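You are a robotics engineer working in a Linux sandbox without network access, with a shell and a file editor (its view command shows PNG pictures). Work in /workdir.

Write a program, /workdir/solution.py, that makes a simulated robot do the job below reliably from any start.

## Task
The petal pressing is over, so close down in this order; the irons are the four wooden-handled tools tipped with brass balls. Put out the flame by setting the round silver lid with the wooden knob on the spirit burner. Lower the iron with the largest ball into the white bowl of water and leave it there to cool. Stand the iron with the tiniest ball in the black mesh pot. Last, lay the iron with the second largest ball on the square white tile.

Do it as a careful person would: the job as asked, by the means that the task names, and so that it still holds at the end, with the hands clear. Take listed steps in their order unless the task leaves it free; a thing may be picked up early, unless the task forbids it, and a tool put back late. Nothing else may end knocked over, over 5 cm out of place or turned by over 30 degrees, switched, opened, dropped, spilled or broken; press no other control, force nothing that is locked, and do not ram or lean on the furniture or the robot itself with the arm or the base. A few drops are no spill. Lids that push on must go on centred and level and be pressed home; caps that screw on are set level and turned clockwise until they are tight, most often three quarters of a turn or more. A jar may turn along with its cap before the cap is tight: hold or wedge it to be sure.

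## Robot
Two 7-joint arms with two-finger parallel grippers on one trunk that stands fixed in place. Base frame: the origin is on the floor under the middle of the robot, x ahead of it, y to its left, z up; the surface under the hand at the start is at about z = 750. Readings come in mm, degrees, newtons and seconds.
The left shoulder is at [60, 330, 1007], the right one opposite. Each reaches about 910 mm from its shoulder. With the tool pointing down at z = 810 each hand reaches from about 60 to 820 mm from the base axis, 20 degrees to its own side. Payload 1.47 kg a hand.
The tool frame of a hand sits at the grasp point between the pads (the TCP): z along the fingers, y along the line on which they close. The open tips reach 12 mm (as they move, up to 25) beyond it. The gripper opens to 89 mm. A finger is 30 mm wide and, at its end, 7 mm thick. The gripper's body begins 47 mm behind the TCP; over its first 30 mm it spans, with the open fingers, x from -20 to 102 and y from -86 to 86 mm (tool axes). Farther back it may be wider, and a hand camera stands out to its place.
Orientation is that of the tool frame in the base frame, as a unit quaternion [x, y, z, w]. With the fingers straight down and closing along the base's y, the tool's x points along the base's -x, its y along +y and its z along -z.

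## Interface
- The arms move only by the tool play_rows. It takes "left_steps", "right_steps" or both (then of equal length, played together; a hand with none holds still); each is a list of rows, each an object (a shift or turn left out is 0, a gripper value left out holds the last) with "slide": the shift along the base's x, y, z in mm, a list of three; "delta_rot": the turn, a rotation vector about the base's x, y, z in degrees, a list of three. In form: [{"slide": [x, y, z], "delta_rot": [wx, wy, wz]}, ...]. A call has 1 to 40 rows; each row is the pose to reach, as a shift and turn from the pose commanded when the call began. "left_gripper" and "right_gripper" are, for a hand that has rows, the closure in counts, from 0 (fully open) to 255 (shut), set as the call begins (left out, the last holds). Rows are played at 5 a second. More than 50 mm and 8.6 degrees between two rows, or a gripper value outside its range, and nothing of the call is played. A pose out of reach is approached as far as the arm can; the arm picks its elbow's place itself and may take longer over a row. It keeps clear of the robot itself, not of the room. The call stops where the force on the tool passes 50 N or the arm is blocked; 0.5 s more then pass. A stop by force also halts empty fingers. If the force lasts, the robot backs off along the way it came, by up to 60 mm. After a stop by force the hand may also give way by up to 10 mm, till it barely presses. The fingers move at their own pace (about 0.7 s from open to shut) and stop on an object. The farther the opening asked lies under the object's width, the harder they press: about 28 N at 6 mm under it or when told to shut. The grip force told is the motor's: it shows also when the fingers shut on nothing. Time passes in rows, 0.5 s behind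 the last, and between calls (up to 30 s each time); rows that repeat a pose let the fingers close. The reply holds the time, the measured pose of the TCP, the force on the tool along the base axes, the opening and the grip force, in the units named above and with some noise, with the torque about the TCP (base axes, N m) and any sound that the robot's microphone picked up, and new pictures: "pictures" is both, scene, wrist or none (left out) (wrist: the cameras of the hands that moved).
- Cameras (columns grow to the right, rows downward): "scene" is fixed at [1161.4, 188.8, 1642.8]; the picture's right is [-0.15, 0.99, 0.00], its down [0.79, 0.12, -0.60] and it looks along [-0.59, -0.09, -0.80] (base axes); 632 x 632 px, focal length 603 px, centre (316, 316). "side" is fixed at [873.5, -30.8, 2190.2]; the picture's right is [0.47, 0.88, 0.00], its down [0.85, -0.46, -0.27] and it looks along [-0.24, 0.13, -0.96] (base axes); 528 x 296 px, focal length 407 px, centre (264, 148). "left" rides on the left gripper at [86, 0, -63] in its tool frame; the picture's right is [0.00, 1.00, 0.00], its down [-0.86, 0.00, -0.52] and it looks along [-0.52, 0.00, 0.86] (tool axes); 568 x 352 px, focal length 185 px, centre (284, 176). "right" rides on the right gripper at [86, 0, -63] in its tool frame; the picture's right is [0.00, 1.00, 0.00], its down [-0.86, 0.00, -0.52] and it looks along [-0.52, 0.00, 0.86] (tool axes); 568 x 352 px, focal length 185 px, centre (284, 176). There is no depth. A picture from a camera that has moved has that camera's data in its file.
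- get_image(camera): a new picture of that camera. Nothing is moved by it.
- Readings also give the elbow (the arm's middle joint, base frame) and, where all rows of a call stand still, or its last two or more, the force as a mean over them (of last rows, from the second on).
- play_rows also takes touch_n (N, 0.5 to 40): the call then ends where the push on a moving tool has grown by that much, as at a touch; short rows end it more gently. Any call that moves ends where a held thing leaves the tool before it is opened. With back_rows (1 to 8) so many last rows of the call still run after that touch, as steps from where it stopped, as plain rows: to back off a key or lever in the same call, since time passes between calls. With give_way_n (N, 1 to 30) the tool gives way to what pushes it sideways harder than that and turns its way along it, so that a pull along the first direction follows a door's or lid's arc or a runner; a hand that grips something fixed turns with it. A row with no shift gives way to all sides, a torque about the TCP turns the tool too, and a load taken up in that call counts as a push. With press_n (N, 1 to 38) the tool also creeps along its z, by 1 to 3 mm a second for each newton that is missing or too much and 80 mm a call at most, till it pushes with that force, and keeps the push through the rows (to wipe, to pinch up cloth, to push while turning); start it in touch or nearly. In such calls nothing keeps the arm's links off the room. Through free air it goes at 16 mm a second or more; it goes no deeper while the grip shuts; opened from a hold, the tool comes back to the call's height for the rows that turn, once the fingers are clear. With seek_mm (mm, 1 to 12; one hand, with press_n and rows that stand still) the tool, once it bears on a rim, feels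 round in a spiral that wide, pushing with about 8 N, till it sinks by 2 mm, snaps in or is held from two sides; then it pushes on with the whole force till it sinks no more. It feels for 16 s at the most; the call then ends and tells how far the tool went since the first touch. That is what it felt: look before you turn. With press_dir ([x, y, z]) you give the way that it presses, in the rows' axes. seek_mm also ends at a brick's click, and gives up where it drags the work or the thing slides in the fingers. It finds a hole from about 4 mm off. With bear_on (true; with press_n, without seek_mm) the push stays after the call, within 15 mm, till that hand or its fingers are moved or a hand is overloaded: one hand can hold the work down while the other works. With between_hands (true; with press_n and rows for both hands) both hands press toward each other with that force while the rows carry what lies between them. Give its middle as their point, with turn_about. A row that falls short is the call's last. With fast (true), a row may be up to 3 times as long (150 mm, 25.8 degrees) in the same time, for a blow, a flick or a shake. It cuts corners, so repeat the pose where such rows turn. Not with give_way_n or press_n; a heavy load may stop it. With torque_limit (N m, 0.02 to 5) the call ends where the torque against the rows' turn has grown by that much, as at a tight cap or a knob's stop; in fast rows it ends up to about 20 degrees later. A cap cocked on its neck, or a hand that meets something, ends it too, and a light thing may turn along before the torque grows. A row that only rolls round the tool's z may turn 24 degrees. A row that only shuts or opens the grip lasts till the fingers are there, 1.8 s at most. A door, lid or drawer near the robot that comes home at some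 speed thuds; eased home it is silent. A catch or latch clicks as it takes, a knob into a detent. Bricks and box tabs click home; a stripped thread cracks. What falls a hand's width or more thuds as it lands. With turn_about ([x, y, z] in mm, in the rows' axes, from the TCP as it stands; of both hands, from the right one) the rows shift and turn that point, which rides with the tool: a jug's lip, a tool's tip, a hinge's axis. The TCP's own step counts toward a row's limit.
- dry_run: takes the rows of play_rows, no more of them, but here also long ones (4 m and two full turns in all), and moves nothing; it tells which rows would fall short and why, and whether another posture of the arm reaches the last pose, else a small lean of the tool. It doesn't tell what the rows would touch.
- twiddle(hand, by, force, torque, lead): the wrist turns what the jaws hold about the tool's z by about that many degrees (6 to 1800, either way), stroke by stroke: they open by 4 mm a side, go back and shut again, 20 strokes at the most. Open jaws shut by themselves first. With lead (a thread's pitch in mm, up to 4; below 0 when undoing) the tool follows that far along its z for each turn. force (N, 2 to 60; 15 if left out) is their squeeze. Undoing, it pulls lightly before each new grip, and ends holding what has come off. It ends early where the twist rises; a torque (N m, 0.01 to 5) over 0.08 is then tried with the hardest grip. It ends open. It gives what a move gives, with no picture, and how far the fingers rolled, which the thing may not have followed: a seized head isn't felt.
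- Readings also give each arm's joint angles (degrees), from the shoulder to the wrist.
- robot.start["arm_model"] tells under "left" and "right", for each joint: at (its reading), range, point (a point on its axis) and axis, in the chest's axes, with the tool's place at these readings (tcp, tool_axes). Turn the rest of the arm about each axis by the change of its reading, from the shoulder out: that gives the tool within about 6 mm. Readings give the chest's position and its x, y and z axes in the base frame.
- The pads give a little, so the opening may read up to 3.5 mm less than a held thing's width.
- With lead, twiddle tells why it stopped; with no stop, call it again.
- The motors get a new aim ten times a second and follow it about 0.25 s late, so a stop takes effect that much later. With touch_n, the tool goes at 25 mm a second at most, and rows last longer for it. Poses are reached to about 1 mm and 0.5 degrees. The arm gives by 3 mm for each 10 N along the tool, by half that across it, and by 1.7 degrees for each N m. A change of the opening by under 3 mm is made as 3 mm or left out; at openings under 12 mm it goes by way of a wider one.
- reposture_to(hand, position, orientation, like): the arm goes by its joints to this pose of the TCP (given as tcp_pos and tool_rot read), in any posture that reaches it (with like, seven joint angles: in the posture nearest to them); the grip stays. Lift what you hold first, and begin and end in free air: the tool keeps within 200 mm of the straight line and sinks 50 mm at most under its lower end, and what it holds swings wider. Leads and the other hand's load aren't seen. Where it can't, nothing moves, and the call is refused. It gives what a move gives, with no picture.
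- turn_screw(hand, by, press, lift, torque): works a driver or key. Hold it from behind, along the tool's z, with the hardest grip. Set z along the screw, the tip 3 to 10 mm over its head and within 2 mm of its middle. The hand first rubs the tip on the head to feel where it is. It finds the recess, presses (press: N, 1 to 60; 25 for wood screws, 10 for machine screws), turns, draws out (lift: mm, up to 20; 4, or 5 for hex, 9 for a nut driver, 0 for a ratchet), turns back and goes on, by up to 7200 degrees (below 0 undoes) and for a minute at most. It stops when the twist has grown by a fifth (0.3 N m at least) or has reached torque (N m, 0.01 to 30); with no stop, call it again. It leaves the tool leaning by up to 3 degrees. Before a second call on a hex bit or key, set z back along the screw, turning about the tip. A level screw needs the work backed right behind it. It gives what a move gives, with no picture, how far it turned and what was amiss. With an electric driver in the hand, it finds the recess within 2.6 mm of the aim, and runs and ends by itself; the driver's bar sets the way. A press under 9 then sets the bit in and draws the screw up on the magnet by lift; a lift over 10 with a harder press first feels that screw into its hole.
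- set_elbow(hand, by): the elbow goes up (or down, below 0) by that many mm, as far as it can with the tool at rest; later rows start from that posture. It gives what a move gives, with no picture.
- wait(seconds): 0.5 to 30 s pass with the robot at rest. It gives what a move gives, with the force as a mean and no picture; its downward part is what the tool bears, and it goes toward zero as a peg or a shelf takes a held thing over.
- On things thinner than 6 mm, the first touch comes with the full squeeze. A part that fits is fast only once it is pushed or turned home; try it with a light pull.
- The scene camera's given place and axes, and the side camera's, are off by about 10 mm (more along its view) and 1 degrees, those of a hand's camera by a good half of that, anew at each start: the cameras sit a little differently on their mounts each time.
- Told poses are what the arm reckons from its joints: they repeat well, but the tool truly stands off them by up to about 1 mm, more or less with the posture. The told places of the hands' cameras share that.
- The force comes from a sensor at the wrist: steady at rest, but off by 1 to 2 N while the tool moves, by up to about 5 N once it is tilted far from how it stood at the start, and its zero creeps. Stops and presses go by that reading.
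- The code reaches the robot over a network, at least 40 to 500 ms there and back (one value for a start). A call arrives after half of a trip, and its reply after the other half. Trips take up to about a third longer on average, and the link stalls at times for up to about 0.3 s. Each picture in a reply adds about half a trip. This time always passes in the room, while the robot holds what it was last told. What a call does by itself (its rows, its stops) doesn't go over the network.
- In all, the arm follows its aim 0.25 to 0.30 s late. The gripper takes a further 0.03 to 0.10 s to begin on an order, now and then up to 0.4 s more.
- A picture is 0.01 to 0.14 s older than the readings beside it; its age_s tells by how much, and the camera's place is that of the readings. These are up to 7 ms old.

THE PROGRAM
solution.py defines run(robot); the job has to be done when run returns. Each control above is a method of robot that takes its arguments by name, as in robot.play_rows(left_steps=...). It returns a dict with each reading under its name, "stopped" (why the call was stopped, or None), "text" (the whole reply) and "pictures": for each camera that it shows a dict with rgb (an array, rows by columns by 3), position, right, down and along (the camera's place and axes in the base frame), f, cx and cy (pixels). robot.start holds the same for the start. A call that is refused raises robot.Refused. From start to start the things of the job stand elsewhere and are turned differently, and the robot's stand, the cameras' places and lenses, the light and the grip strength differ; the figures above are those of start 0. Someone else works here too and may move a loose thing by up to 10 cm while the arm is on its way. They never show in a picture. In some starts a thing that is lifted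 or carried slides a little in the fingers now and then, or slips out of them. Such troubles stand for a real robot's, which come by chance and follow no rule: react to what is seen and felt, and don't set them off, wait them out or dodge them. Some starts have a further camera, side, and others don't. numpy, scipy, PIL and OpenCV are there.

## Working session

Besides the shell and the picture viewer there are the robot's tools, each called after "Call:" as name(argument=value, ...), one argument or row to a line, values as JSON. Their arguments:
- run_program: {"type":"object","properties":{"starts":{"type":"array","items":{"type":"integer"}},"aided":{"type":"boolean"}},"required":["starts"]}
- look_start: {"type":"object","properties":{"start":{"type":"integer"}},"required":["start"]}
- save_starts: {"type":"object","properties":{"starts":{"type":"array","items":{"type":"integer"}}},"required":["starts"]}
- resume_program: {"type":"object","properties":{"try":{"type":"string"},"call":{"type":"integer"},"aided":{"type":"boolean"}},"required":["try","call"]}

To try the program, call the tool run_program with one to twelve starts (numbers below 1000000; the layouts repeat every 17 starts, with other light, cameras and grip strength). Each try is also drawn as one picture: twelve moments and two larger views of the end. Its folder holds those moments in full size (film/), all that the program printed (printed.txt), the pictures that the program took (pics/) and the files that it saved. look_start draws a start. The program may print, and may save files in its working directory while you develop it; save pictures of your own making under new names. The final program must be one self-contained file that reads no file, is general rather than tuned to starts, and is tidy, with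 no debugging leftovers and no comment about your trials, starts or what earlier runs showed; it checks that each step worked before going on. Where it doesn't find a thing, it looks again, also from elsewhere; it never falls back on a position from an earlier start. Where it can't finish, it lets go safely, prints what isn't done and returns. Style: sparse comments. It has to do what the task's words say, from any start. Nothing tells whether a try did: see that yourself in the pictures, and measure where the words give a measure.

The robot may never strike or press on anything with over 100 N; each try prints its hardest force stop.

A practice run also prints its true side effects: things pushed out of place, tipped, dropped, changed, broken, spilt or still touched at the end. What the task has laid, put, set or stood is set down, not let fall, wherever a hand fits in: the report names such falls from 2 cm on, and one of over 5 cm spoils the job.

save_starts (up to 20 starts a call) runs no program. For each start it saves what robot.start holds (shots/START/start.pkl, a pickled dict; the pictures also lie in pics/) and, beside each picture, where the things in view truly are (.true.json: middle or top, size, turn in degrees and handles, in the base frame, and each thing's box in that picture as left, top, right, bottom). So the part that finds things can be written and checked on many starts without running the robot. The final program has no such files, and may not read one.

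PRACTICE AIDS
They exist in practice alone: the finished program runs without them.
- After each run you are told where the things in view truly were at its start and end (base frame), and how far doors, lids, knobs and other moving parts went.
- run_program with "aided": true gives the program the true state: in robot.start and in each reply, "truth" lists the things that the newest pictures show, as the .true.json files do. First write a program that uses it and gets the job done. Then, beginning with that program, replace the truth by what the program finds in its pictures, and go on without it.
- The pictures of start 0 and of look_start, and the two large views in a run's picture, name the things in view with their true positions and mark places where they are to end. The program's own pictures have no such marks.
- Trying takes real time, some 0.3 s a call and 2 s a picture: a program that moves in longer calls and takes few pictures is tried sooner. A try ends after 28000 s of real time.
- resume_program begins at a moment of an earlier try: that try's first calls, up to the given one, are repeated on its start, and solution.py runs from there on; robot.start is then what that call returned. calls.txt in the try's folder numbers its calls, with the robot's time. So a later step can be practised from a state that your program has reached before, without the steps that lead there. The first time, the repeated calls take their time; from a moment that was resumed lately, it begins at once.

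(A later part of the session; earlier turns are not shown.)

```bash
cd /workdir && sed -n 255,305p src/p4_job.py; cat src/p1_cam.py
```

```text
        """choose() gives the arm, the opening, and the hand's pose as a function of the thing's."""
        for _ in range(6):
            planned = self.things[name]
            arm, gap, pose_on = choose()
            self.use(arm)
            p, frame = pose_on(planned)
            self.travel(p + HOVER * UP, frame, gap, but=[name])
            thing = self.locate(name)
            if shifted(thing, planned) > 8 or np.linalg.norm(self.arm.pose[0] - p) > HOVER + 10:
                continue
            p, frame = pose_on(thing)
            self.go(p + (HOVER - 10) * UP, frame)
            touched = self.go(p, frame, 12, touch=5) and arm.pose[0][2] > p[2] + 2.5
            still = fit(thing, self.look([arm.hand], mask_fingers=False), (4, 2.5), type(thing).tracking)
            DEBUG('at grasp', touched, still.x, still.support, shifted(still, thing))
            if touched or still.support < 0.45 or apart(still.place, thing.place) > 4:
                self.go(arm.pose[0] + HOVER * UP)
                self.locate(name)
                continue
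            arm.grip(0)
            if 15 < arm.gap < 33:
                self.carried, self.hold = name, Hold(thing, arm.pose)
                return
            arm.grip(gap)
            self.go(arm.pose[0] + HOVER * UP)
        raise Trouble(f"no grip on the {name}")

    def iron_grasps(self, name, stations, tilts):
        """The reachable grasps of an iron as (cost, arm, opening, pose function), the cheapest first."""
        iron, grasps = self.things[name], []
        styles = [(0.3 * i + 0.5 * j, functools.partial(iron_grasp, station, tilt))
                  for i, station in enumerate(stations) for j, tilt in enumerate(tilts)]
        for arm in self.arms:
            strains = arm.model.postures([pose_on(iron) for _, pose_on in styles])[1]
            for strain, (cost, pose_on) in zip(strains, styles):
                crowding, gap = min((self.crowding(pose_on(iron), gap, name) + (46 - gap) / 20, gap)
                                    for gap in (46, 40, 35))
                if np.isfinite(strain):
                    grasps.append((strain + cost + crowding, arm, gap, pose_on))
        if not grasps:
            raise OutOfReach(f"the {name} is out of reach")
        return sorted(grasps, key=lambda grasp: grasp[0])

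    def lift_iron(self, swings):
        """A heavy ball swings down till the handle bears on the hand, so the handle is raised about it first."""
        if swings:
            hold = self.hold
            slack = max(np.degrees(np.arccos(hold.thing.axis @ hold.frame[:, 2])) - 41, 0)
            self.play(arc(self.arm.pose, hold.pivot, hold.thing.ball, slack))
            turn = hold.pointing(hold.thing.x[3], hold.thing.x[4] - slack)
            self.hold = Hold(hold.thing.moved(hold.thing.ball - turn @ hold.thing.ball, turn), self.arm.pose)
# ---------------------------------------------------------------- cameras

class Grid:
    """A square raster on a level plane, rows along x and columns along y."""

    def __init__(self, low, high, step):
        self.low, self.step = np.array(low[:2], float), step
        self.shape = tuple(int(n) for n in (np.array(high[:2]) - self.low) / step + 1)

    def points(self, z):
        spots = np.indices(self.shape).transpose(1, 2, 0) * self.step + self.low
        return np.dstack([spots, np.full(self.shape, z)])

    def place(self, row, col, z):
        return np.array([self.low[0] + row * self.step, self.low[1] + col * self.step, z])

    def cell(self, p):
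        return tuple(np.round((np.asarray(p[:2]) - self.low) / self.step).astype(int))


WORKSPACE = Grid((100, -660), (1100, 660), 2.0)


class Camera:
    """What is learnt about one camera: its mount's error (shift, turn, in its own axes) and colour gains."""

    def __init__(self, name):
        self.name, self.mount, self.gains = name, np.zeros(6), np.ones(3, np.float32)


class View:
    """One picture, less what the fingers (open by gap) and the blockers (balls) hide."""

    def __init__(self, camera, picture, gap=None, blockers=()):
        self.camera = camera
        self.rgb = np.asarray(picture["rgb"], np.float32)
        self.f, self.middle = picture["f"], np.array([picture["cx"], picture["cy"]]) - 0.5
        axes = np.column_stack([picture["right"], picture["down"], picture["along"]])
        self.told = np.array(picture["position"], float), Rotation.from_matrix(axes).as_matrix()
        self.clear = np.ones(self.rgb.shape[:2], np.float32)
        if gap is not None:
            self._mask_fingers(gap)
        for centre, radius in blockers:
            self._mask_ball(centre, radius)

    def pose(self, mount=None):
        mount = self.camera.mount if mount is None else mount
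        return self.told[0] + self.told[1] @ mount[:3], self.told[1] @ rot(mount[3:])

    def project(self, points):
        eye, axes = self.pose()
        c = (np.asarray(points, float) - eye) @ axes
        return np.where(c[..., 2:] > 5, c[..., :2] / np.maximum(c[..., 2:], 5) * self.f + self.middle, -1e4)

    def sample(self, layer, pixels):
        pixels = np.asarray(pixels, np.float32)
        return cv2.remap(layer, pixels[..., 0], pixels[..., 1], cv2.INTER_LINEAR)

    def sees(self, points):
        return self.sample(self.clear, self.project(points)[None])[0] > 0.99

    def from_above(self, layer, grid, z):
        pixels = self.project(grid.points(z))
        return self.sample(layer, pixels), self.sample(self.clear, pixels) > 0.99

    def pixel_size(self, p):
        eye, axes = self.pose()
        return max((p - eye) @ axes[:, 2], 1.0) / self.f

    def layers(self):
        """How much each pixel looks like each material, from 0 to 1."""
        r, g, b = cv2.split(cv2.GaussianBlur(self.rgb, (0, 0), 0.55) * self.camera.gains)
        yellow, red = (g - b) / (g + b + 25), (r - g) / (r + g + 10)
        wood = ramp(yellow, 0.035, 0.125) * ramp(red, -0.04, 0.02) * ramp(red, 0.36, 0.26)
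        grey = ramp(red, 0.19, 0.06) * (1 - wood)
        return {"wood": wood, "grey": grey, "pale": ramp(np.minimum(g, b), 60, 190) * (1 - wood),
                "black": grey * ramp(g, 110, 75) * ramp(red, -0.2, -0.1),
                "blue": ramp(yellow, -0.07, -0.17) * ramp(red, -0.2, -0.1) * ramp(red, 0.25, 0.15)}

    def _mask_fingers(self, gap):
        s = gap / 89
        outline = np.array([(-6 + 74 * s, 12 + 16 * s), (26 + 88 * s, 12 + 16 * s), (50 + 110 * s, 70 + 15 * s),
                            (170 + 90 * s, 150), (190 + 90 * s, 180), (-6 + 105 * s, 180), (-6 + 70 * s, 90)])
        for side in (-1, 1):
            corners = outline * (side, 1) * self.f / 185 + self.middle
            cv2.fillPoly(self.clear, [corners.astype(np.int32)], 0)
        self.clear[-28:] = 0

    def _mask_ball(self, centre, radius):
        eye = self.pose()[0]
        ray = unit(centre - eye)
        a = unit(np.cross(ray, [0.3, 0.5, 0.8]))
        turn = np.linspace(0, 2 * np.pi, 16)[:, None]
        ring = self.project(centre + radius * (np.cos(turn) * a + np.sin(turn) * np.cross(ray, a)))
        if np.abs(ring).max() < 5000:
            cv2.fillPoly(self.clear, [ring.astype(np.int32)], 0)


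def balance_colours(views):
    """Sets each camera's gains so that the table's wood, the reddest half of its views, looks the same."""
    grid = Grid((250, -400), (900, 400), 6.0)
    for camera in {view.camera for view in views}:
        tops = [view.from_above(view.rgb, grid, TABLE) for view in views if view.camera is camera]
        pixels = np.concatenate([top[seen] for top, seen in tops])
        red = (pixels[:, 0] - pixels[:, 1]) / (pixels[:, 0] + pixels[:, 1] + 10)
        if len(pixels) > 200:
            camera.gains = np.float32([80, 47, 45]) / np.median(pixels[red > np.median(red)], axis=0)


def texture_tracks(views, reach):
    """Patches of the table top that several views share, as lists of (view index, pixel)."""
    grid, half, maps = WORKSPACE, 9, []
    for view in views:
        top, seen = view.from_above(np.log(view.rgb.mean(2) + 20), grid, TABLE + 3)
        eye = view.pose()[0]
        seen &= np.linalg.norm(grid.points(TABLE)[..., :2] - eye[:2], axis=2) < 1.35 * (eye[2] - TABLE)
        top = cv2.GaussianBlur(top, (0, 0), 0.9) - cv2.GaussianBlur(top, (0, 0), 4)
        maps.append((top, cv2.erode(seen.astype(np.uint8), np.ones((2 * half + 7,) * 2), borderValue=0)))
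    margin, tracks = half + reach, []
    taken = np.zeros(grid.shape, np.uint8)
    taken[margin:-margin, margin:-margin] = 1
    for i, (top, seen) in enumerate(maps):
        corners = cv2.goodFeaturesToTrack(np.tanh(top * 15), 350, 0.01, 10, mask=seen & taken, blockSize=11)
        for col, row in [] if corners is None else corners[:, 0].astype(int):
            patch = top[row - half:row + half + 1, col - half:col + half + 1]
            track = [(i, grid.place(row, col, TABLE + 3))]
            for j, (other, other_seen) in enumerate(maps):
                if j == i or not other_seen[row, col]:
                    continue
                area = other[row - margin:row + margin + 1, col - margin:col + margin + 1]
                score = cv2.matchTemplate(area, patch, cv2.TM_CCOEFF_NORMED)
                r, c = np.unravel_index(score.argmax(), score.shape)
                if score[r, c] < 0.75 or min(r, c) == 0 or max(r, c) == 2 * reach:
                    continue
                s = score[r - 1:r + 2, c - 1:c + 2].astype(float)
                mixed = (s[2, 2] + s[0, 0] - s[0, 2] - s[2, 0]) / 4
                curve = np.array([[s[0, 1] + s[2, 1] - 2 * s[1, 1], mixed], [mixed, s[1, 0] + s[1, 2] - 2 * s[1, 1]]])
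                if np.linalg.eigvalsh(curve)[1] > -0.025:
                    continue
                dr, dc = np.linalg.solve(curve, [s[0, 1] - s[2, 1], s[1, 0] - s[1, 2]]) / 2
                track.append((j, grid.place(row + r - reach + dr, col + c - reach + dc, TABLE + 3)))
            if len(track) > 1:
                tracks.append([(j, views[j].project(p)) for j, p in track])
                cv2.circle(taken, (int(col), int(row)), 7, 0, -1)
    return tracks


def calibrate(views):
    """Corrects the camera mounts so that all views agree on the table's texture; returns the misfit in mm."""
    cameras = list(dict.fromkeys(view.camera for view in views))
    spread = np.concatenate([[6, 6, 6, 0.7, 0.7, 0.7] if camera.name in HANDS else [10, 10, 20, 1, 1, 1]
                             for camera in cameras])
    misfit = np.inf
    for reach, tolerance in ((22, 3.0), (7, 1.0), (5, 0.6)):
        tracks = texture_tracks(views, reach)
        if len(tracks) < 30:
            return np.inf
        which = np.array([j for track in tracks for j, _ in track])
        point = np.array([k for k, track in enumerate(tracks) for _ in track])
        rays = np.array([np.append((px - views[j].middle) / views[j].f, 1) for track in tracks for j, px in track])
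        weight = np.ones(len(which))

        def misses(x):
            poses = [view.pose(x.reshape(-1, 6)[cameras.index(view.camera)]) for view in views]
            eyes = np.array([p[0] for p in poses])[which]
            d = np.einsum("nij,nj->ni", np.array([p[1] for p in poses])[which], rays)
            slope = d[:, :2] / d[:, 2:]
            hit = eyes[:, :2] + slope * (TABLE - eyes[:, 2:])
            total = np.bincount(point, weight)
            for a in (hit, slope):
                for k in (0, 1):
                    a[:, k] -= (np.bincount(point, weight * a[:, k]) / total)[point]
            firmness = np.bincount(point, weight * (slope ** 2).sum(1))
            height = -np.bincount(point, weight * (slope * hit).sum(1)) / (firmness + 1e-3)
            return hit + slope * height[point, None], height, firmness

        def residuals(x):
            miss, height, _ = misses(x)
            return np.concatenate([(miss * np.sqrt(weight)[:, None]).ravel(), height * on_table, 2 * x / spread])

        x = np.concatenate([camera.mount for camera in cameras])
        for scale in (6, 3, 1.5, 1, 1):
            miss, height, firmness = misses(x)
            weight = 1 / (1 + (miss ** 2).sum(1) / (scale * tolerance) ** 2) ** 2 + 1e-6
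            on_table = 0.3 * np.sqrt(np.minimum(firmness, 1)) / (1 + (height / (2 * scale * tolerance)) ** 2)
            x = least_squares(residuals, x, x_scale=spread, max_nfev=4).x
        for camera, mount in zip(cameras, x.reshape(-1, 6)):
            camera.mount = mount
        miss, height, firmness = misses(x)
        misfit = float(np.median(np.linalg.norm(miss, axis=1)))
        DEBUG('calib', reach, len(tracks), np.bincount(which), round(misfit, 2), np.histogram(height[firmness > .1], np.arange(-6, 14, 1))[0])
    return misfit
```

```bash
cd /workdir && cat src/p2_things.py; cat dev.py mont.py ed.py
```

```text
# ---------------------------------------------------------------- things

def circle(radius, n=24):
    turn = np.arange(n) * 2 * np.pi / n
    return radius * np.column_stack([np.cos(turn), np.sin(turn)])


def circles(*radii):
    return np.vstack([circle(r) for r in radii])


def lattice(along, across):
    return np.array(list(itertools.product(along, across)), float)


def ring(centre, radius, axis=UP, n=36, first=(1.0, 0.0, 0.0)):
    """Points and outward normals of a circle round the axis."""
    b = unit(np.cross(axis, first))
    normals = circle(1, n) @ np.array([np.cross(b, axis), b])
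    return centre + radius * normals, normals


def band_outline(centre, radius, height, eye):
    points, normals = ring(centre, radius)
    away = normals @ unit(at_height(centre - eye, 0))
    return points + np.outer(np.clip(3 * away, -1, 1) * height / 2, UP), normals


def ball_outline(centre, radius, eye, first=(0.6, 0.8, 0.0), n=20):
    return ring(centre, radius, unit(centre - eye), n, first)


def pile(centre, radius, low, high):
    """Balls that cover an upright cylinder."""
    size = 14
    spots = np.vstack([circle(radius - size, 12), [[0, 0]]]) + centre[:2]
    heights = np.linspace(low + size, high - size, int((high - low) / 20) + 1)
    return np.array([(*spot, z, size + 2) for spot in spots for z in heights])


class Thing:
    """A shape with its pose x, of which x[:3] is its place.

    outline(eye) lists its edges as (layer inside, points, outward normals).
    probes() lists what lies round its place, seen from above, as (layer, present, height, offsets).
    """
    turns = (0,)
    any_edge = 0.0  # the worth of an edge that shows in colour but not in the layer
    least = 0.55  # the agreement that the first probe needs
    enough = 0.6  # the support that a find needs

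    def __init__(self, x):
        self.x = np.array(x, float)
        self.support = self.seen = 0.0

    @property
    def place(self):
        return self.x[:3]

    @classmethod
    def at(cls, spot, turn):
        return cls(at_height(spot, cls.level))


class Iron(Thing):
    """x: the place of the handle's neck, yaw and rise toward the ball, the ball's radius."""
    level, turns = TABLE + 15, range(0, 360, 3)
    spread, tracking = (20, 20, 6, 10, 4, 3), (5, 5, 1, 5, 1, 0.3)
    enough = 0.68
    NECK, SHAFT_END, THICKEST = 100.0, 178.5, 14.6
    PROFILE = np.array([(14, 13), (22, 14.3), (30, 14.6), (42, 14.2), (57, 12.5), (70, 10.8), (76, 10.4),
                        (84, 11.3), (92, 12.8), (98, 13), (104, 11.5)])

    @classmethod
    def at(cls, spot, turn):
        return cls([*spot[:2], cls.level, turn, 0, 10])

    @classmethod
    def along(cls, place, axis, radius):
        return cls([*place, azimuth(axis), elevation(axis), radius])

    @property
    def axis(self):
        return direction(*self.x[3:5])

    @property
    def radius(self):
        return self.x[5]

    @property
    def ball(self):
        return self.station(self.SHAFT_END + self.radius)

    @property
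    def middle(self):
        return self.station(self.SHAFT_END / 2 + self.radius)

    def station(self, from_butt):
        return self.place + np.multiply.outer(np.asarray(from_butt) - self.NECK, self.axis)

    def moved(self, shift, turn):
        return Iron.along(shift + turn @ self.place, turn @ self.axis, self.radius)

    def balls(self):
        stations = np.array([13, 30, 52, 74, 97, 114, 137, 160, self.SHAFT_END + self.radius])
        return np.column_stack([self.station(stations), [13, 14.6, 13, 11, 13, 8, 3, 3, self.radius]])

    def outline(self, eye):
        axis, stations = self.axis, np.linspace(18, 102, 13)
        centres, radii = self.station(stations), np.interp(stations, *self.PROFILE.T)[:, None]
        side = unit(np.cross(axis, centres - eye))
        butt = ball_outline(self.station(13), 13, eye, -axis)
        ball = ball_outline(self.ball, self.radius, eye, -axis)
        return [("wood", np.vstack([centres + radii * side, centres - radii * side]), np.vstack([side, -side])),
                ("wood", *(part[np.arange(-4, 5)] for part in butt)),
                ("wood", *(part[3:-2] for part in ball))]

    @staticmethod
    def probes():
        return [("wood", 1, 0, lattice(range(-92, 1, 13), (-6, 0, 6))),
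                ("wood", 0, 0, lattice(range(-90, 60, 20), (-22, 22))),
                ("wood", 0, 0, np.vstack([lattice((-108, 15), (-5, 0, 5)), lattice((27, 47, 67), (-10, 10))])),
                ("wood", 1, 0, lattice((37, 57, 74, 80, 83, 86), (0,)))]


class Lid(Thing):
    """x: the middle of the knob, and the slopes of the lid's axis."""
    level, any_edge = TABLE + 32, 0.45
    spread, tracking = (20, 20, 6, 0.05, 0.05), (5, 5, 1, 0.01, 0.01)
    KNOB, KNOB_HEIGHT, RADIUS, SKIRT = 10.0, 32.0, 33.2, 13.5

    @classmethod
    def at(cls, spot, turn):
        return cls([*spot[:2], cls.level, 0, 0])

    @property
    def axis(self):
        return unit([*self.x[3:], 1])

    @property
    def mouth(self):
        return self.place - self.KNOB_HEIGHT * self.axis

    def moved(self, shift, turn):
        axis = turn @ self.axis
        return Lid([*(shift + turn @ self.place), *(axis[:2] / axis[2])])

    def balls(self):
        rim = ring(self.mouth + 7 * self.axis, self.RADIUS - 7, self.axis, 12)[0]
        return np.vstack([np.column_stack([rim, np.full(12, 8)]), [*self.place, self.KNOB]])

    def outline(self, eye):
        return [("wood", *ball_outline(self.place, self.KNOB, eye, n=28)),
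                ("grey", *ring(self.mouth + self.SKIRT * self.axis, self.RADIUS, self.axis))]

    @staticmethod
    def probes():
        return [("wood", 1, 0, circles(3, 7)), ("wood", 0, 0, circles(17)),
                ("grey", 1, -18, circles(24, 29)), ("wood", 0, -18, circles(28, 38))]


class Burner(Thing):
    """x: the middle of the ring of blue flames at its top."""
    level = TABLE + 47
    spread, tracking = (20, 20, 3), (0.7, 0.7, 0.2)
    least, enough = 0.15, 0.28
    FLAMES, NECK = 27.2, 15.0

    @property
    def seat(self):
        return self.place - self.NECK * UP

    def balls(self):
        return pile(self.place, 40, TABLE, self.place[2] + 2)

    def outline(self, eye):
        return [("blue", *ring(self.place, self.FLAMES, n=48))]

    @staticmethod
    def probes():
        return [("blue", 1, 0, circles(22, 25)), ("blue", 0, 0, circles(32, 38)), ("grey", 1, 0, circles(33))]


class Bowl(Thing):
    """x: the middle of the rim."""
    level, any_edge = TABLE + 55, 0.45
    spread, tracking = (20, 20, 0.5), (5, 5, 0.1)
    RADIUS, DEPTH = 58.4, 48.5

    def balls(self):
        return pile(self.place, self.RADIUS + 2, TABLE, self.place[2] + 2)

    def outline(self, eye):
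        return [("pale", *ring(self.place, self.RADIUS, n=48))]

    @staticmethod
    def probes():
        return [("pale", 1, 0, circles(10, 30, 46, 53)), ("pale", 1, 0, circles(53)), ("pale", 0, 0, circles(63))]


class Pot(Thing):
    """x: the middle of the rim."""
    level = TABLE + 97
    spread, tracking = (20, 20, 0.5), (5, 5, 0.1)
    enough = 0.4
    RADIUS, DEPTH, ENTRY = 40.7, 93.0, 118.0

    def balls(self):
        return pile(self.place, self.RADIUS + 1, TABLE, self.place[2] + 2)

    def outline(self, eye):
        return [("black", *ring(self.place, self.RADIUS)),
                ("black", *band_outline(self.place - self.DEPTH * UP, self.RADIUS, 8, eye))]

    @staticmethod
    def probes():
        return [("black", 1, -93, circles(10, 24, 35)), ("grey", 0, -93, circles(48)),
                ("black", 1, 0, circles(39)), ("black", 0, 0, circles(47))]


class Tile(Thing):
    """x: the middle of its top, and its yaw."""
    level, turns = TABLE + 8, range(0, 90, 3)
    spread, tracking = (20, 20, 0.3, 10), (5, 5, 0.1, 5)
    least = 0.75
    HALF = 100.0

    @classmethod
    def at(cls, spot, turn):
        return cls([*spot[:2], cls.level, turn])

    def balls(self):
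        return np.zeros((0, 4))

    def outline(self, eye):
        normals = np.repeat([direction(self.x[3] + 90 * i) for i in range(4)], 10, axis=0)
        along = np.tile(np.linspace(-85, 85, 10), 4)[:, None] * np.cross(UP, normals)
        return [("pale", self.place + self.HALF * normals + along, normals)]

    @staticmethod
    def probes():
        def border(half):
            side = lattice(np.linspace(-90, 90, 7), (-half, half))
            return np.vstack([side, side[:, ::-1]])
        return [("pale", 1, 0, circles(30, 85)), ("pale", 1, 0, border(92)), ("pale", 0, 0, border(108))]


# ---------------------------------------------------------------- finding things

def edges_near(view, thing, reach):
    """For each outline point: the best edge across it, its normal, how clear it is, and whether it is in view."""
    scale = view.pixel_size(thing.place)
    span = float(np.clip(reach / scale, 2, 20))
    steps = np.arange(-int(2 * span) - 5, int(2 * span) + 6) / 2
    found = []
    for layer, points, normals in thing.outline(view.pose()[0]):
        pixels = view.project(points)
        across = unit(view.project(points + 0.5 * normals) - pixels)
        lines = pixels[:, None] + steps[:, None] * across[:, None]
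        inside, colour = view.sample(view.layers[layer], lines), view.sample(view.rgb, lines) * view.camera.gains
        change = np.linalg.norm(ndimage.gaussian_filter1d(colour, 1.2, axis=1, order=1), axis=2)[:, 4:-4]
        clarity = np.maximum(inside[:, 1:-7] - inside[:, 8:], thing.any_edge * ramp(change, 3, 12))
        offsets = steps[4:-4]
        best = (clarity * np.sqrt(change) * np.exp(-0.5 * (offsets / span) ** 2)).argmax(1)
        near = (np.abs(offsets - offsets[best, None]) <= 1) * change ** 3 + 1e-9
        offset = (near * offsets).sum(1) / near.sum(1)
        seen = view.sample(view.clear, pixels[:, None] + np.array([[-2], [2]]) * across[:, None]).min(1) > 0.99
        found.append((pixels + offset[:, None] * across, across, clarity[np.arange(len(best)), best] * seen, seen))
    return [np.concatenate(part) for part in zip(*found)]


def fit(thing, views, reaches=(8, 4, 2.5), spread=None):
    """Moves the thing's outline onto the edges in the views. support is the share of it that is borne out."""
    kind, guess = type(thing), thing.x
    spread = np.array(kind.spread if spread is None else spread, float)

    def misses(x):
        parts = []
        for view, (targets, across, _, _) in zip(views, edges):
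            points = np.vstack([part[1] for part in kind(x).outline(view.pose()[0])])
            parts.append(((view.project(points) - targets) * across).sum(1))
        return np.concatenate(parts)

    def residuals(x):
        return np.concatenate([misses(x) * weight, (x - guess) / spread])

    for reach in reaches:
        edges = [edges_near(view, thing, reach) for view in views]
        clarity, seen = (np.concatenate([edge[i] for edge in edges]) for i in (2, 3))
        scale = np.concatenate([np.full(len(e[2]), view.pixel_size(thing.place)) for view, e in zip(views, edges)])
        x = thing.x
        for tolerance in (reach, reach / 2, reach / 4):
            weight = ramp(clarity, 0.15, 0.7) / (1 + (misses(x) / np.maximum(tolerance / scale, 1)) ** 2)
            base = residuals(x)
            slopes = np.column_stack([(residuals(x + 0.01 * d) - base) / 0.01 for d in np.diag(spread)])
            x = x - spread * np.linalg.lstsq(slopes, base, rcond=None)[0]
        thing = kind(x)
    agrees = (clarity > 0.3) & (np.abs(misses(thing.x)) < np.maximum(1.2, 1.5 / scale))
    thing.seen = seen.sum() * len(views) / len(seen)
    thing.support = agrees.sum() / max(seen.sum(), 1) if thing.seen > 0.3 else 0.0
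    return thing


def candidates(kind, views, grid, count):
    """The best places and turns for a kind of thing in the views, merged from above."""
    @functools.cache
    def merged(layer, height):
        total, weights = np.zeros(grid.shape), np.zeros(grid.shape)
        for view in views:
            top, seen = view.from_above(view.layers[layer], grid, kind.level + height)
            total += top * seen
            weights += seen
        return (total + 0.005) / (weights + 0.01)

    def agreement(probe, cells, turn):
        layer, present, height, offsets = probe
        shifts = np.round(offsets @ rot(UP * turn)[:2, :2].T / grid.step).astype(int)
        rows, cols = np.clip(cells[:, None] + shifts, 0, np.array(grid.shape) - 1).transpose(2, 0, 1)
        share = merged(layer, height)[rows, cols].mean(1)
        return share if present else 1 - share

    probes = kind.probes()
    cells = np.indices(grid.shape).reshape(2, -1).T
    first = agreement(("wood", 1, 0, circle(4, 6)) if kind is Iron else (*probes[0][:3], probes[0][3][::3]), cells, 0)
    unseen = np.abs(first - 0.5) < 1e-6
    cells = cells[(first > kind.least) & ~unseen]
    if not len(cells):
        return []
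    scores = np.array([np.prod([agreement(probe, cells, turn) for probe in probes], axis=0) for turn in kind.turns])
    turns, scores, found = np.array(kind.turns)[scores.argmax(0)], scores.max(0), []
    while len(found) < count and scores.max() > 0.05:
        i = scores.argmax()
        found.append(kind.at(grid.place(*cells[i], 0), turns[i]))
        found[-1].score = scores[i]  # DEBUG
        scores[np.linalg.norm(cells - cells[i], axis=1) * grid.step < 22] = 0
    return found


def iron_contrast(places, axes, radii, views):
    """For many irons at once: how well each outline divides wood and brass from the rest."""
    stations = np.linspace(18, 102, 8)
    sides = [(s, r * t, 0, t) for s, r in zip(stations, np.interp(stations, *Iron.PROFILE.T)) for t in (-1, 1)]
    ends = [(s, t, n, 0) for s, n in ((1, -1), (109, 1)) for t in (-4, 0, 4)]
    outline = np.tile(np.array(sides + ends + [(Iron.SHAFT_END, 0, *n) for n in circle(-1, 14)[2:-1]]), (len(radii), 1, 1))
    outline[:, -11:, :2] += radii[:, None, None] * (outline[:, -11:, 2:] + (1, 0))
    total = np.zeros(len(radii))
    for view in views:
        basis = np.stack([axes, unit(np.cross(axes, places - view.pose()[0]))], 1)
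        inner, outer = (view.project(places[:, None] + (outline[..., :2] - (Iron.NECK, 0) + d * outline[..., 2:]) @ basis)
                        for d in (-2.5, 3.5))
        wood = view.layers["wood"]
        total += ((view.sample(wood, inner) - view.sample(wood, outer)) * view.sample(view.clear, outer)).sum(1)
    return total


def size_ball(iron, views):
    radii = np.arange(3.0, 26.0)
    contrast = iron_contrast(np.tile(iron.place, (len(radii), 1)), np.tile(iron.axis, (len(radii), 1)), radii, views)
    return Iron([*iron.x[:5], radii[contrast.argmax()]])


def best_iron(places, axes, radius, views):
    """Fits the likeliest of many poses of a known iron."""
    places, axes = np.array(places), np.array(axes)
    contrast, fits = iron_contrast(places, axes, np.full(len(axes), radius), views), []
    for _ in range(3):
        i = contrast.argmax()
        fits.append(fit(Iron.along(places[i], axes[i], radius), views, spread=(5, 5, 5, 8, 8, 0.1)))
        contrast[(np.linalg.norm(places - places[i], axis=1) < 8) & (axes @ axes[i] > 0.995)] = -np.inf
    return max(fits, key=lambda iron: iron.support * iron.seen)


def find(kind, views, grid=WORKSPACE):
    """All things of a kind that the views bear out, the best first."""
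    fits = []
    for guess in candidates(kind, views, grid, 7 if kind is Iron else 3):
        near = [view for view in views if view.sees(ring(guess.place, 40)[0]).any()]
        near = sorted(near, key=lambda view: np.linalg.norm(view.pose()[0] - guess.place) / view.f)[:6]
        if near:
            score = guess.score  # DEBUG
            if kind is Iron:
                guess = size_ball(fit(size_ball(guess, near), near, (6,)), near)
            fits.append(fit(guess, near))
            DEBUG('    cand', kind.__name__, fits[-1].x, round(score, 2), round(fits[-1].support, 2), round(fits[-1].seen, 2))
    found = []
    for thing in sorted(fits, key=lambda thing: -thing.support):
        if thing.support >= kind.enough and all(apart(thing.place, other.place) > 20 for other in found):
            found.append(thing)
    return found


import numpy as np,pickle,glob,time,sys,os
np.set_printoptions(precision=1,suppress=True,linewidth=170)
def DEBUG(*a):
    if os.environ.get('V'): print(*a)
for f in sorted(glob.glob('/workdir/src/p*.py')): exec(compile(open(f).read(),f,'exec'),globals())
from mont import mont
def load(run,side=False):
    d=glob.glob(f'/workdir/runs/{run}*')[0]
    D=pickle.load(open(d+'/shots.pkl','rb')); C={}; V=[]
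    for s in D['shots']:
        if s['cam']=='side' and not side: continue
        v=View(C.setdefault(s['cam'],Camera(s['cam'])),s,s['state'].get(s['cam']+'_finger_gap'),s.get('blockers',())); v.name=s['cam']; v.tag=s['tag']; v.state=s['state']; v.truth=s.get('truth'); V.append(v)
    S=[v for v in V if v.tag in('start','survey','clear')]
    balance_colours(S)
    if os.path.exists(d+'/mounts.pkl'):
        for k,m in pickle.load(open(d+'/mounts.pkl','rb')).items(): C[k].mount=m
    else:
        calibrate(S); pickle.dump({k:c.mount for k,c in C.items()},open(d+'/mounts.pkl','wb'))
    return V,S,D
def overlay(v,th,size=None,k=160,reach=2.5,extra=()):
    size=size or {Iron:125,Lid:50,Burner:50,Bowl:75,Pot:90,Tile:150}[type(th)]
    c=th.place-(UP*45 if type(th) is Pot else 0); p=v.project(c); h=size/v.pixel_size(c)
    M=np.array([[k/h,0,k-p[0]*k/h],[0,k/h,k-p[1]*k/h]]); im=cv2.warpAffine(v.rgb*(.6+.4*v.clear[...,None]),M,(2*k,2*k),flags=cv2.INTER_CUBIC).clip(0,255).astype(np.uint8)
    def dot(q,col): q=M@np.append(q,1); cv2.circle(im,(int(round(q[0])),int(round(q[1]))),1,col,-1)
    for t in (th,*extra):
        for g in t.outline(v.pose()[0]):
            for q in v.project(g[1]): dot(q,(0,255,0))
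    e=edges_near(v,th,reach)
    for q,cl in zip(e[0],e[2]):
        if cl>.3: dot(q,(255,0,255))
    return im
import sys
from PIL import Image
def mont(out,files,cols=2,scale=1.0):
    ims=[Image.open(f).convert('RGB') if isinstance(f,str) else Image.fromarray(f) for f in files]
    ims=[i.resize((int(i.width*scale),int(i.height*scale)),Image.LANCZOS) for i in ims]
    w=max(i.width for i in ims);h=max(i.height for i in ims)
    m=Image.new('RGB',(w*cols,h*((len(ims)+cols-1)//cols)))
    for k,i in enumerate(ims): m.paste(i,(k%cols*w,k//cols*h))
    m.save(out)
if __name__=='__main__': mont(sys.argv[1],sys.argv[4:],int(sys.argv[2]),float(sys.argv[3]))
def edit(f,*prs):
    s=open(f).read()
    for a,b in prs:
        assert s.count(a)==1,(s.count(a),a)
        s=s.replace(a,b)
    open(f,'w').write(s)
```

```bash
cd /workdir && ls runs runs/006_start16; grep -v dry runs/006_start16/log.txt | cut -c1-220 | sed -n 12,95p
```

```text
runs:
002_start2
003_start13
004_start0
005_start16
006_start16

runs/006_start16:
calls.txt
film
film.png
log.txt
pics
printed.txt
shots.pkl
solution.py
41.3 calib 7 1153 [805 360 164 820 228 290 226 153 810 264 328 269 295] 0.25 [  0   2   1   2  22  87 227  55  15  12   9  10 158  25  14  12   6   3   6]
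41.3 calib 5 1148 [809 360 156 819 207 293 220 136 821 263 325 255 276] 0.21 [  0   0   0   3  26  80 225  43  10   7   7  18 144  19  19  13   5   1   5]
41.3     cand Iron [326.3 238.2 765.1 270.1   0.3  12.8] 0.7 0.96 5.42
41.3     cand Iron [273.1 239.4 764.7 268.3   0.2   4.5] 0.64 0.99 4.84
41.3     cand Iron [ 542.1 -168.4  763.4  274.1   -1.8    8.2] 0.64 0.95 5.7
41.3     cand Iron [281.4 -51.7 770.2 306.8   3.4  18.3] 0.44 0.93 5.52
41.3     cand Iron [327.4 218.  768.5  90.7  -2.7  16.5] 0.32 0.32 5.6
41.3     cand Iron [325.9 259.6 764.  269.6   0.1   3.7] 0.27 0.58 5.18
41.3     cand Iron [ 539.5 -137.6  763.2  273.9   -0.7    3.2] 0.24 0.39 4.72
41.3     cand Lid [346.9  61.1 782.7   0.   -0. ] 0.84 0.96 4.97
41.3     cand Lid [ 333.  -133.5  780.4   -0.1    0. ] 0.32 0.49 5.8
41.3     cand Lid [ 397.1 -179.2  780.5   -0.    -0. ] 0.25 0.42 6.0
41.3     cand Burner [ 400.1 -160.1  798.7] 0.28 0.44 5.0
41.3     cand Burner [ 155.9 -455.2  797.3] 0.26 0.16 1.56
41.3     cand Burner [ 980. -624.  797.] 0.25 0.0 0.0
41.3     cand Bowl [495.9  13.6 805. ] 0.65 1.0 5.52
41.3     cand Bowl [ 391.2 -316.8  805. ] 0.27 0.25 4.42
41.3     cand Bowl [ 294.1 -293.9  804.9] 0.26 0.13 4.42
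41.3     cand Pot [902.3  39.6 846.9] 0.4 0.7 2.78
41.3     cand Pot [888.9  43.3 847. ] 0.11 0.21 3.31
41.3     cand Pot [878.7  71.9 847. ] 0.1 0.09 3.64
41.3     cand Tile [474.2 212.9 757.8  -1. ] 0.95 0.96 5.58
41.3     cand Tile [473.9 210.4 758.2  89.1] 0.47 0.96 5.65
41.3     cand Tile [474.5 247.4 757.9  89.1] 0.47 0.46 5.42
41.3 found large iron [281.4 -51.7 770.2 306.8   3.4  18.3] 0.93 ERR [ 0.6 -0.7  0.7] true [286. -58. 770.] 127.0 3
41.3 found medium iron [326.3 238.2 765.1 270.1   0.3  12.8] 0.96 ERR [-0.7  0.   1.1] true [327. 235. 764.] 90.0 0
41.3 found small iron [ 542.1 -168.4  763.4  274.1   -1.8    8.2] 0.95 ERR [ 0.  -0.   0.4] true [ 542. -167.  763.] 94.0 2
41.3 found tiny iron [273.1 239.4 764.7 268.3   0.2   4.5] 0.99 ERR [ 0.3 -0.5  1.7] true [273. 245. 763.] 88.0 1
41.3 found lid [346.9  61.1 782.7   0.   -0. ] 0.96 ERR [-0.2  0.1  0.7] true [347.  61. 769.] 89.0 0
41.3 found burner [ 400.1 -160.1  798.7] 0.44 ERR [-0.9 -0.1  1.7] true [ 401. -160.  776.] 109.0 0
41.3 found bowl [495.9  13.6 805. ] 1.0 ERR [-0.1 -0.4 -0. ] true [496.  14. 778.] 89.0 0
41.3 found pot [902.3  39.6 846.9] 0.7 ERR [ 0.3 -0.4 -0.1] true [902.  40. 799.] -173.0 0
41.3 found tile [473.9 210.4 758.2  89.1] 0.96 ERR [-1.1 -3.6  0.2] true [475. 214. 758.] 89.0 None BIG
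41.3 mounts {'scene': array([ 9.4,  4.7,  2.1,  0.1, -0.2,  0.2]), 'left': array([-6.5, -2.5,  0. , -0.5, -0.4,  0.6]), 'right': array([ 1.1,  2.1,  2.3,  0.5, -0.1, -0.5])}
41.3     cand Iron [283.3 -53.5 771.7 308.1   5.8  18. ] 0.38 0.8 1.5
41.3     cand Iron [213.5  33.2 763.9 127.7   2.5   3. ] 0.29 0.51 0.98
41.3     cand Iron [296.3 -73.2 770.4 127.    0.4  14.5] 0.26 0.24 1.58
41.3     cand Iron [325.4 172.9 765.4  92.   -1.   14.5] 0.25 0.39 1.52
41.3     cand Iron [ 324.3 -109.2  766.4  126.7    2.2   11.4] 0.22 0.34 2.0
41.3     cand Iron [284.8 152.3 765.6 304.    0.7  10. ] 0.2 0.46 0.74
41.3     cand Iron [248.2 -14.1 759.4 304.   -5.9   1.2] 0.17 0.73 0.98
41.3 spot large iron [13, 14, 15] [283.3 -53.5 771.7 308.1   5.8  18. ] sup 0.80 seen 1.5 MOVED 6 ERR [ 2.4 -2.1  2.6] true [286. -58. 770.] 127.0 3
41.3 spot medium iron [13, 14, 15] [326.7 238.  765.2 270.    0.4  12.6] sup 0.99 seen 2.2 ERR [-0.3 -0.1  1.2] true [327. 235. 764.] 90.0 0
41.3 spot small iron [13, 14, 15] [ 541.9 -168.1  763.2  274.1   -1.7    8.3] sup 0.95 seen 2.0 ERR [-0.2  0.2  0.3] true [ 542. -167.  763.] 94.0 2
41.3 spot tiny iron [13, 14, 15] [274.1 238.6 765.1 268.6   0.1   4.5] sup 1.00 seen 1.3 ERR [ 1.3 -1.3  2.1] true [273. 245. 763.] 88.0 1
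41.3 spot lid [13, 14, 15] [347.2  61.  782.7   0.   -0. ] sup 0.94 seen 1.0 ERR [0.1 0.1 0.7] true [347.  61. 769.] 89.0 0
41.3 spot bowl [13, 14, 15] [495.9  13.4 805. ] sup 0.98 seen 2.0 ERR [-0.1 -0.6 -0. ] true [496.  14. 778.] 89.0 0
41.3 spot pot [13, 14, 15] [902.2  39.4 846.9] sup 0.74 seen 1.0 ERR [ 0.2 -0.6 -0.1] true [902.  40. 799.] -173.0 0
41.3 spot tile [13, 14, 15] [474.4 213.2 758.2  89.1] sup 0.96 seen 2.3 ERR [-0.6 -0.8  0.2] true [475. 214. 758.] 89.0 None
61.5   mv travel<park<use<grasp<cover_burner<attempt<r r 15 [379.9, -469.7, 1119.4] F [-0.1, 0.4, -0.1] gap 88.9 0.0 [ 65 -55 -48 111 -39 108 -72]  
65.9   mv travel<grasp<cover_burner<attempt<run<run<<m l 15 [346.8, 61.1, 839.0] F [-0.3, -0.3, -0.1] gap 49.9 0.1 [131 -38 -86 140 -49  55 -81]  
65.9 spot lid [16, 17] [346.   61.2 781.8   0.   -0. ] sup 0.97 seen 1.8 ERR [-1.   0.3 -0.2] true [347.  61. 769.] 89.0 0
68.2   mv grasp<cover_burner<attempt<run<run<<module>< l 1 [346.2, 61.7, 829.6] F [0.2, 0.0, 0.0] gap 49.9 0.1 [133 -38 -88 140 -50  54 -81]  
70.6   mv grasp<cover_burner<attempt<run<run<<module>< l 5 [345.8, 60.6, 793.7] F [0.0, -0.4, 0.1] gap 49.9 0.1 [139 -38 -98 141 -55  48 -78]  
70.6 at grasp False [345.   60.7 782.6  -0.   -0. ] 0.75 1.1289814101838207
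72.9   mv grip<grasp<cover_burner<attempt<run<run<<mod l 2 [345.9, 60.6, 793.8] F [0.2, -0.5, 0.1] gap 19.5 28.0 [139 -38 -98 141 -55  48 -78]  
74.8   mv cover_burner<attempt<run<run<<module><_run_c l 5 [345.7, 60.5, 833.1] F [0.0, -0.1, -0.5] gap 19.5 27.9 [132 -38 -87 140 -49  54 -80]  
74.8 hold [345.8  61.1 821.1   0.   -0. ] [345.9  60.7 820.9   0.    0. ] 0.8275862068965517 1.359375
74.8 held lid 20 slid 0.7 ERR [-1.3 -0.3 -0.1] true [347.  61. 808.] 89.0 0
79.4   mv travel<bring_over<cover_burner<attempt<run<r l 10 [368.2, -71.1, 882.9] F [-0.2, -0.3, -0.5] gap 19.5 28.0 [ 166  -39 -103  114  -43   64  -78]  
79.4 hold [368.4 -70.9 870.7   0.    0. ] [369.8 -69.6 871.6   0.1   0. ] 0.7471264367816092 1.359375
79.4 held lid 22 slid 2.1 ERR [ 0.1  1.1 -0.3] true [369. -71. 859.] 89.0 0
79.4 spot burner [23, 24] [ 400.3 -159.8  798.7] sup 0.53 seen 2.0 ERR [-0.7  0.2  1.7] true [ 401. -160.  776.] 109.0 0
84.0   mv cover_burner<attempt<run<run<<module><_run_c l 9 [386.1, -122.5, 877.3] F [0.1, -0.4, -0.5] gap 19.5 27.7 [176 -67 -91  99 -69  86 -66]  
85.2   mv seat_lid<cover_burner<attempt<run<run<<modul l 6 [385.9, -122.1, 876.2] F [-0.1, -0.3, -0.3] gap 19.5 27.4 [176 -67 -91  99 -69  86 -66]  
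86.9   mv seat_lid<cover_burner<attempt<run<run<<modul l 24 [387.9, -122.5, 874.0] F [0.0, -0.1, -0.3] gap 19.5 28.2 [175 -64 -94 100 -66  82 -67]  
88.0   mv seat_lid<cover_burner<attempt<run<run<<modul l 14 [388.3, -123.8, 873.1] F [-0.1, -0.3, -0.3] gap 19.5 28.0 [175 -68 -91  99 -70  86 -66]  
89.1   mv seat_lid<cover_burner<attempt<run<run<<modul l 5 [388.4, -123.6, 873.0] F [-0.1, -0.4, -0.2] gap 19.5 28.5 [175 -68 -91  99 -70  86 -66]  
91.3   mv travel<bring_over<cover_burner<attempt<run<r l 5 [366.0, -71.9, 881.6] F [0.2, -0.3, -0.4] gap 19.5 27.7 [165 -65 -86 112 -69  85 -63]  
91.3 hold [368.2 -70.3 870.5  -0.    0. ] [368.3 -70.7 870.   -0.1  -0. ] 0.7586206896551724 1.359375
91.3 held lid 26 slid 2.7 ERR [0.5 0.7 0.1] true [369. -71. 857.] 89.0 3
91.3 spot burner [27, 28] [ 400.3 -159.9  798.7] sup 0.56 seen 2.0 ERR [-0.7  0.1  1.7] true [ 401. -160.  776.] 109.0 0
95.9   mv cover_burner<attempt<run<run<<module><_run_c l 9 [385.8, -124.3, 876.5] F [-0.3, -0.1, -0.2] gap 19.5 27.6 [175 -67 -91  99 -68  85 -67]  
97.2   mv seat_lid<cover_burner<attempt<run<run<<modul l 6 [386.2, -125.4, 874.0] F [0.0, -0.2, -0.3] gap 19.5 27.8 [176 -67 -92  98 -68  85 -67]  
98.8   mv seat_lid<cover_burner<attempt<run<run<<modul l 24 [388.1, -125.5, 871.7] F [0.0, -0.2, -0.5] gap 19.5 28.3 [176 -71 -89  98 -71  88 -67]  
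99.9   mv seat_lid<cover_burner<attempt<run<run<<modul l 12 [388.8, -126.3, 870.7] F [0.0, -0.1, -0.5] gap 19.5 27.4 [175 -71 -89  98 -71  87 -66]  
101.0   mv seat_lid<cover_burner<attempt<run<run<<modul l 5 [390.3, -126.5, 871.9] F [-0.1, -0.2, -0.4] gap 19.5 27.8 [175 -71 -89  98 -71  87 -66]  
103.3   mv travel<bring_over<cover_burner<attempt<run<r l 5 [366.5, -71.2, 882.3] F [0.2, -0.2, -0.4] gap 19.5 27.6 [164 -70 -84 111 -68  87 -65]  
103.3 hold [367.9 -70.3 870.6  -0.   -0. ] [367.5 -70.5 870.3   0.1   0. ] 0.7586206896551724 1.359375
103.3 held lid 30 slid 1.9 ERR [-0.2  1.2 -0.6] true [367. -72. 858.] 89.0 2
103.3 spot burner [31, 32] [ 400.4 -159.7  798.7] sup 0.50 seen 2.0 ERR [-0.6  0.3  1.7] true [ 401. -160.  776.] 109.0 0
107.9   mv cover_burner<attempt<run<run<<module><_run_c l 9 [386.5, -123.2, 876.8] F [0.3, -0.3, -0.4] gap 19.5 28.0 [175 -70 -89  99 -70  88 -66]  
109.0   mv seat_lid<cover_burner<attempt<run<run<<modul l 6 [387.0, -124.5, 876.8] F [-0.1, -0.3, -0.4] gap 19.5 28.0 [175 -69 -90  98 -69  87 -67]  
110.8   mv seat_lid<cover_burner<attempt<run<run<<modul l 24 [389.2, -123.9, 874.1] F [-0.3, -0.4, -0.4] gap 19.5 27.9 [176 -66 -92  98 -67  84 -67]  
```

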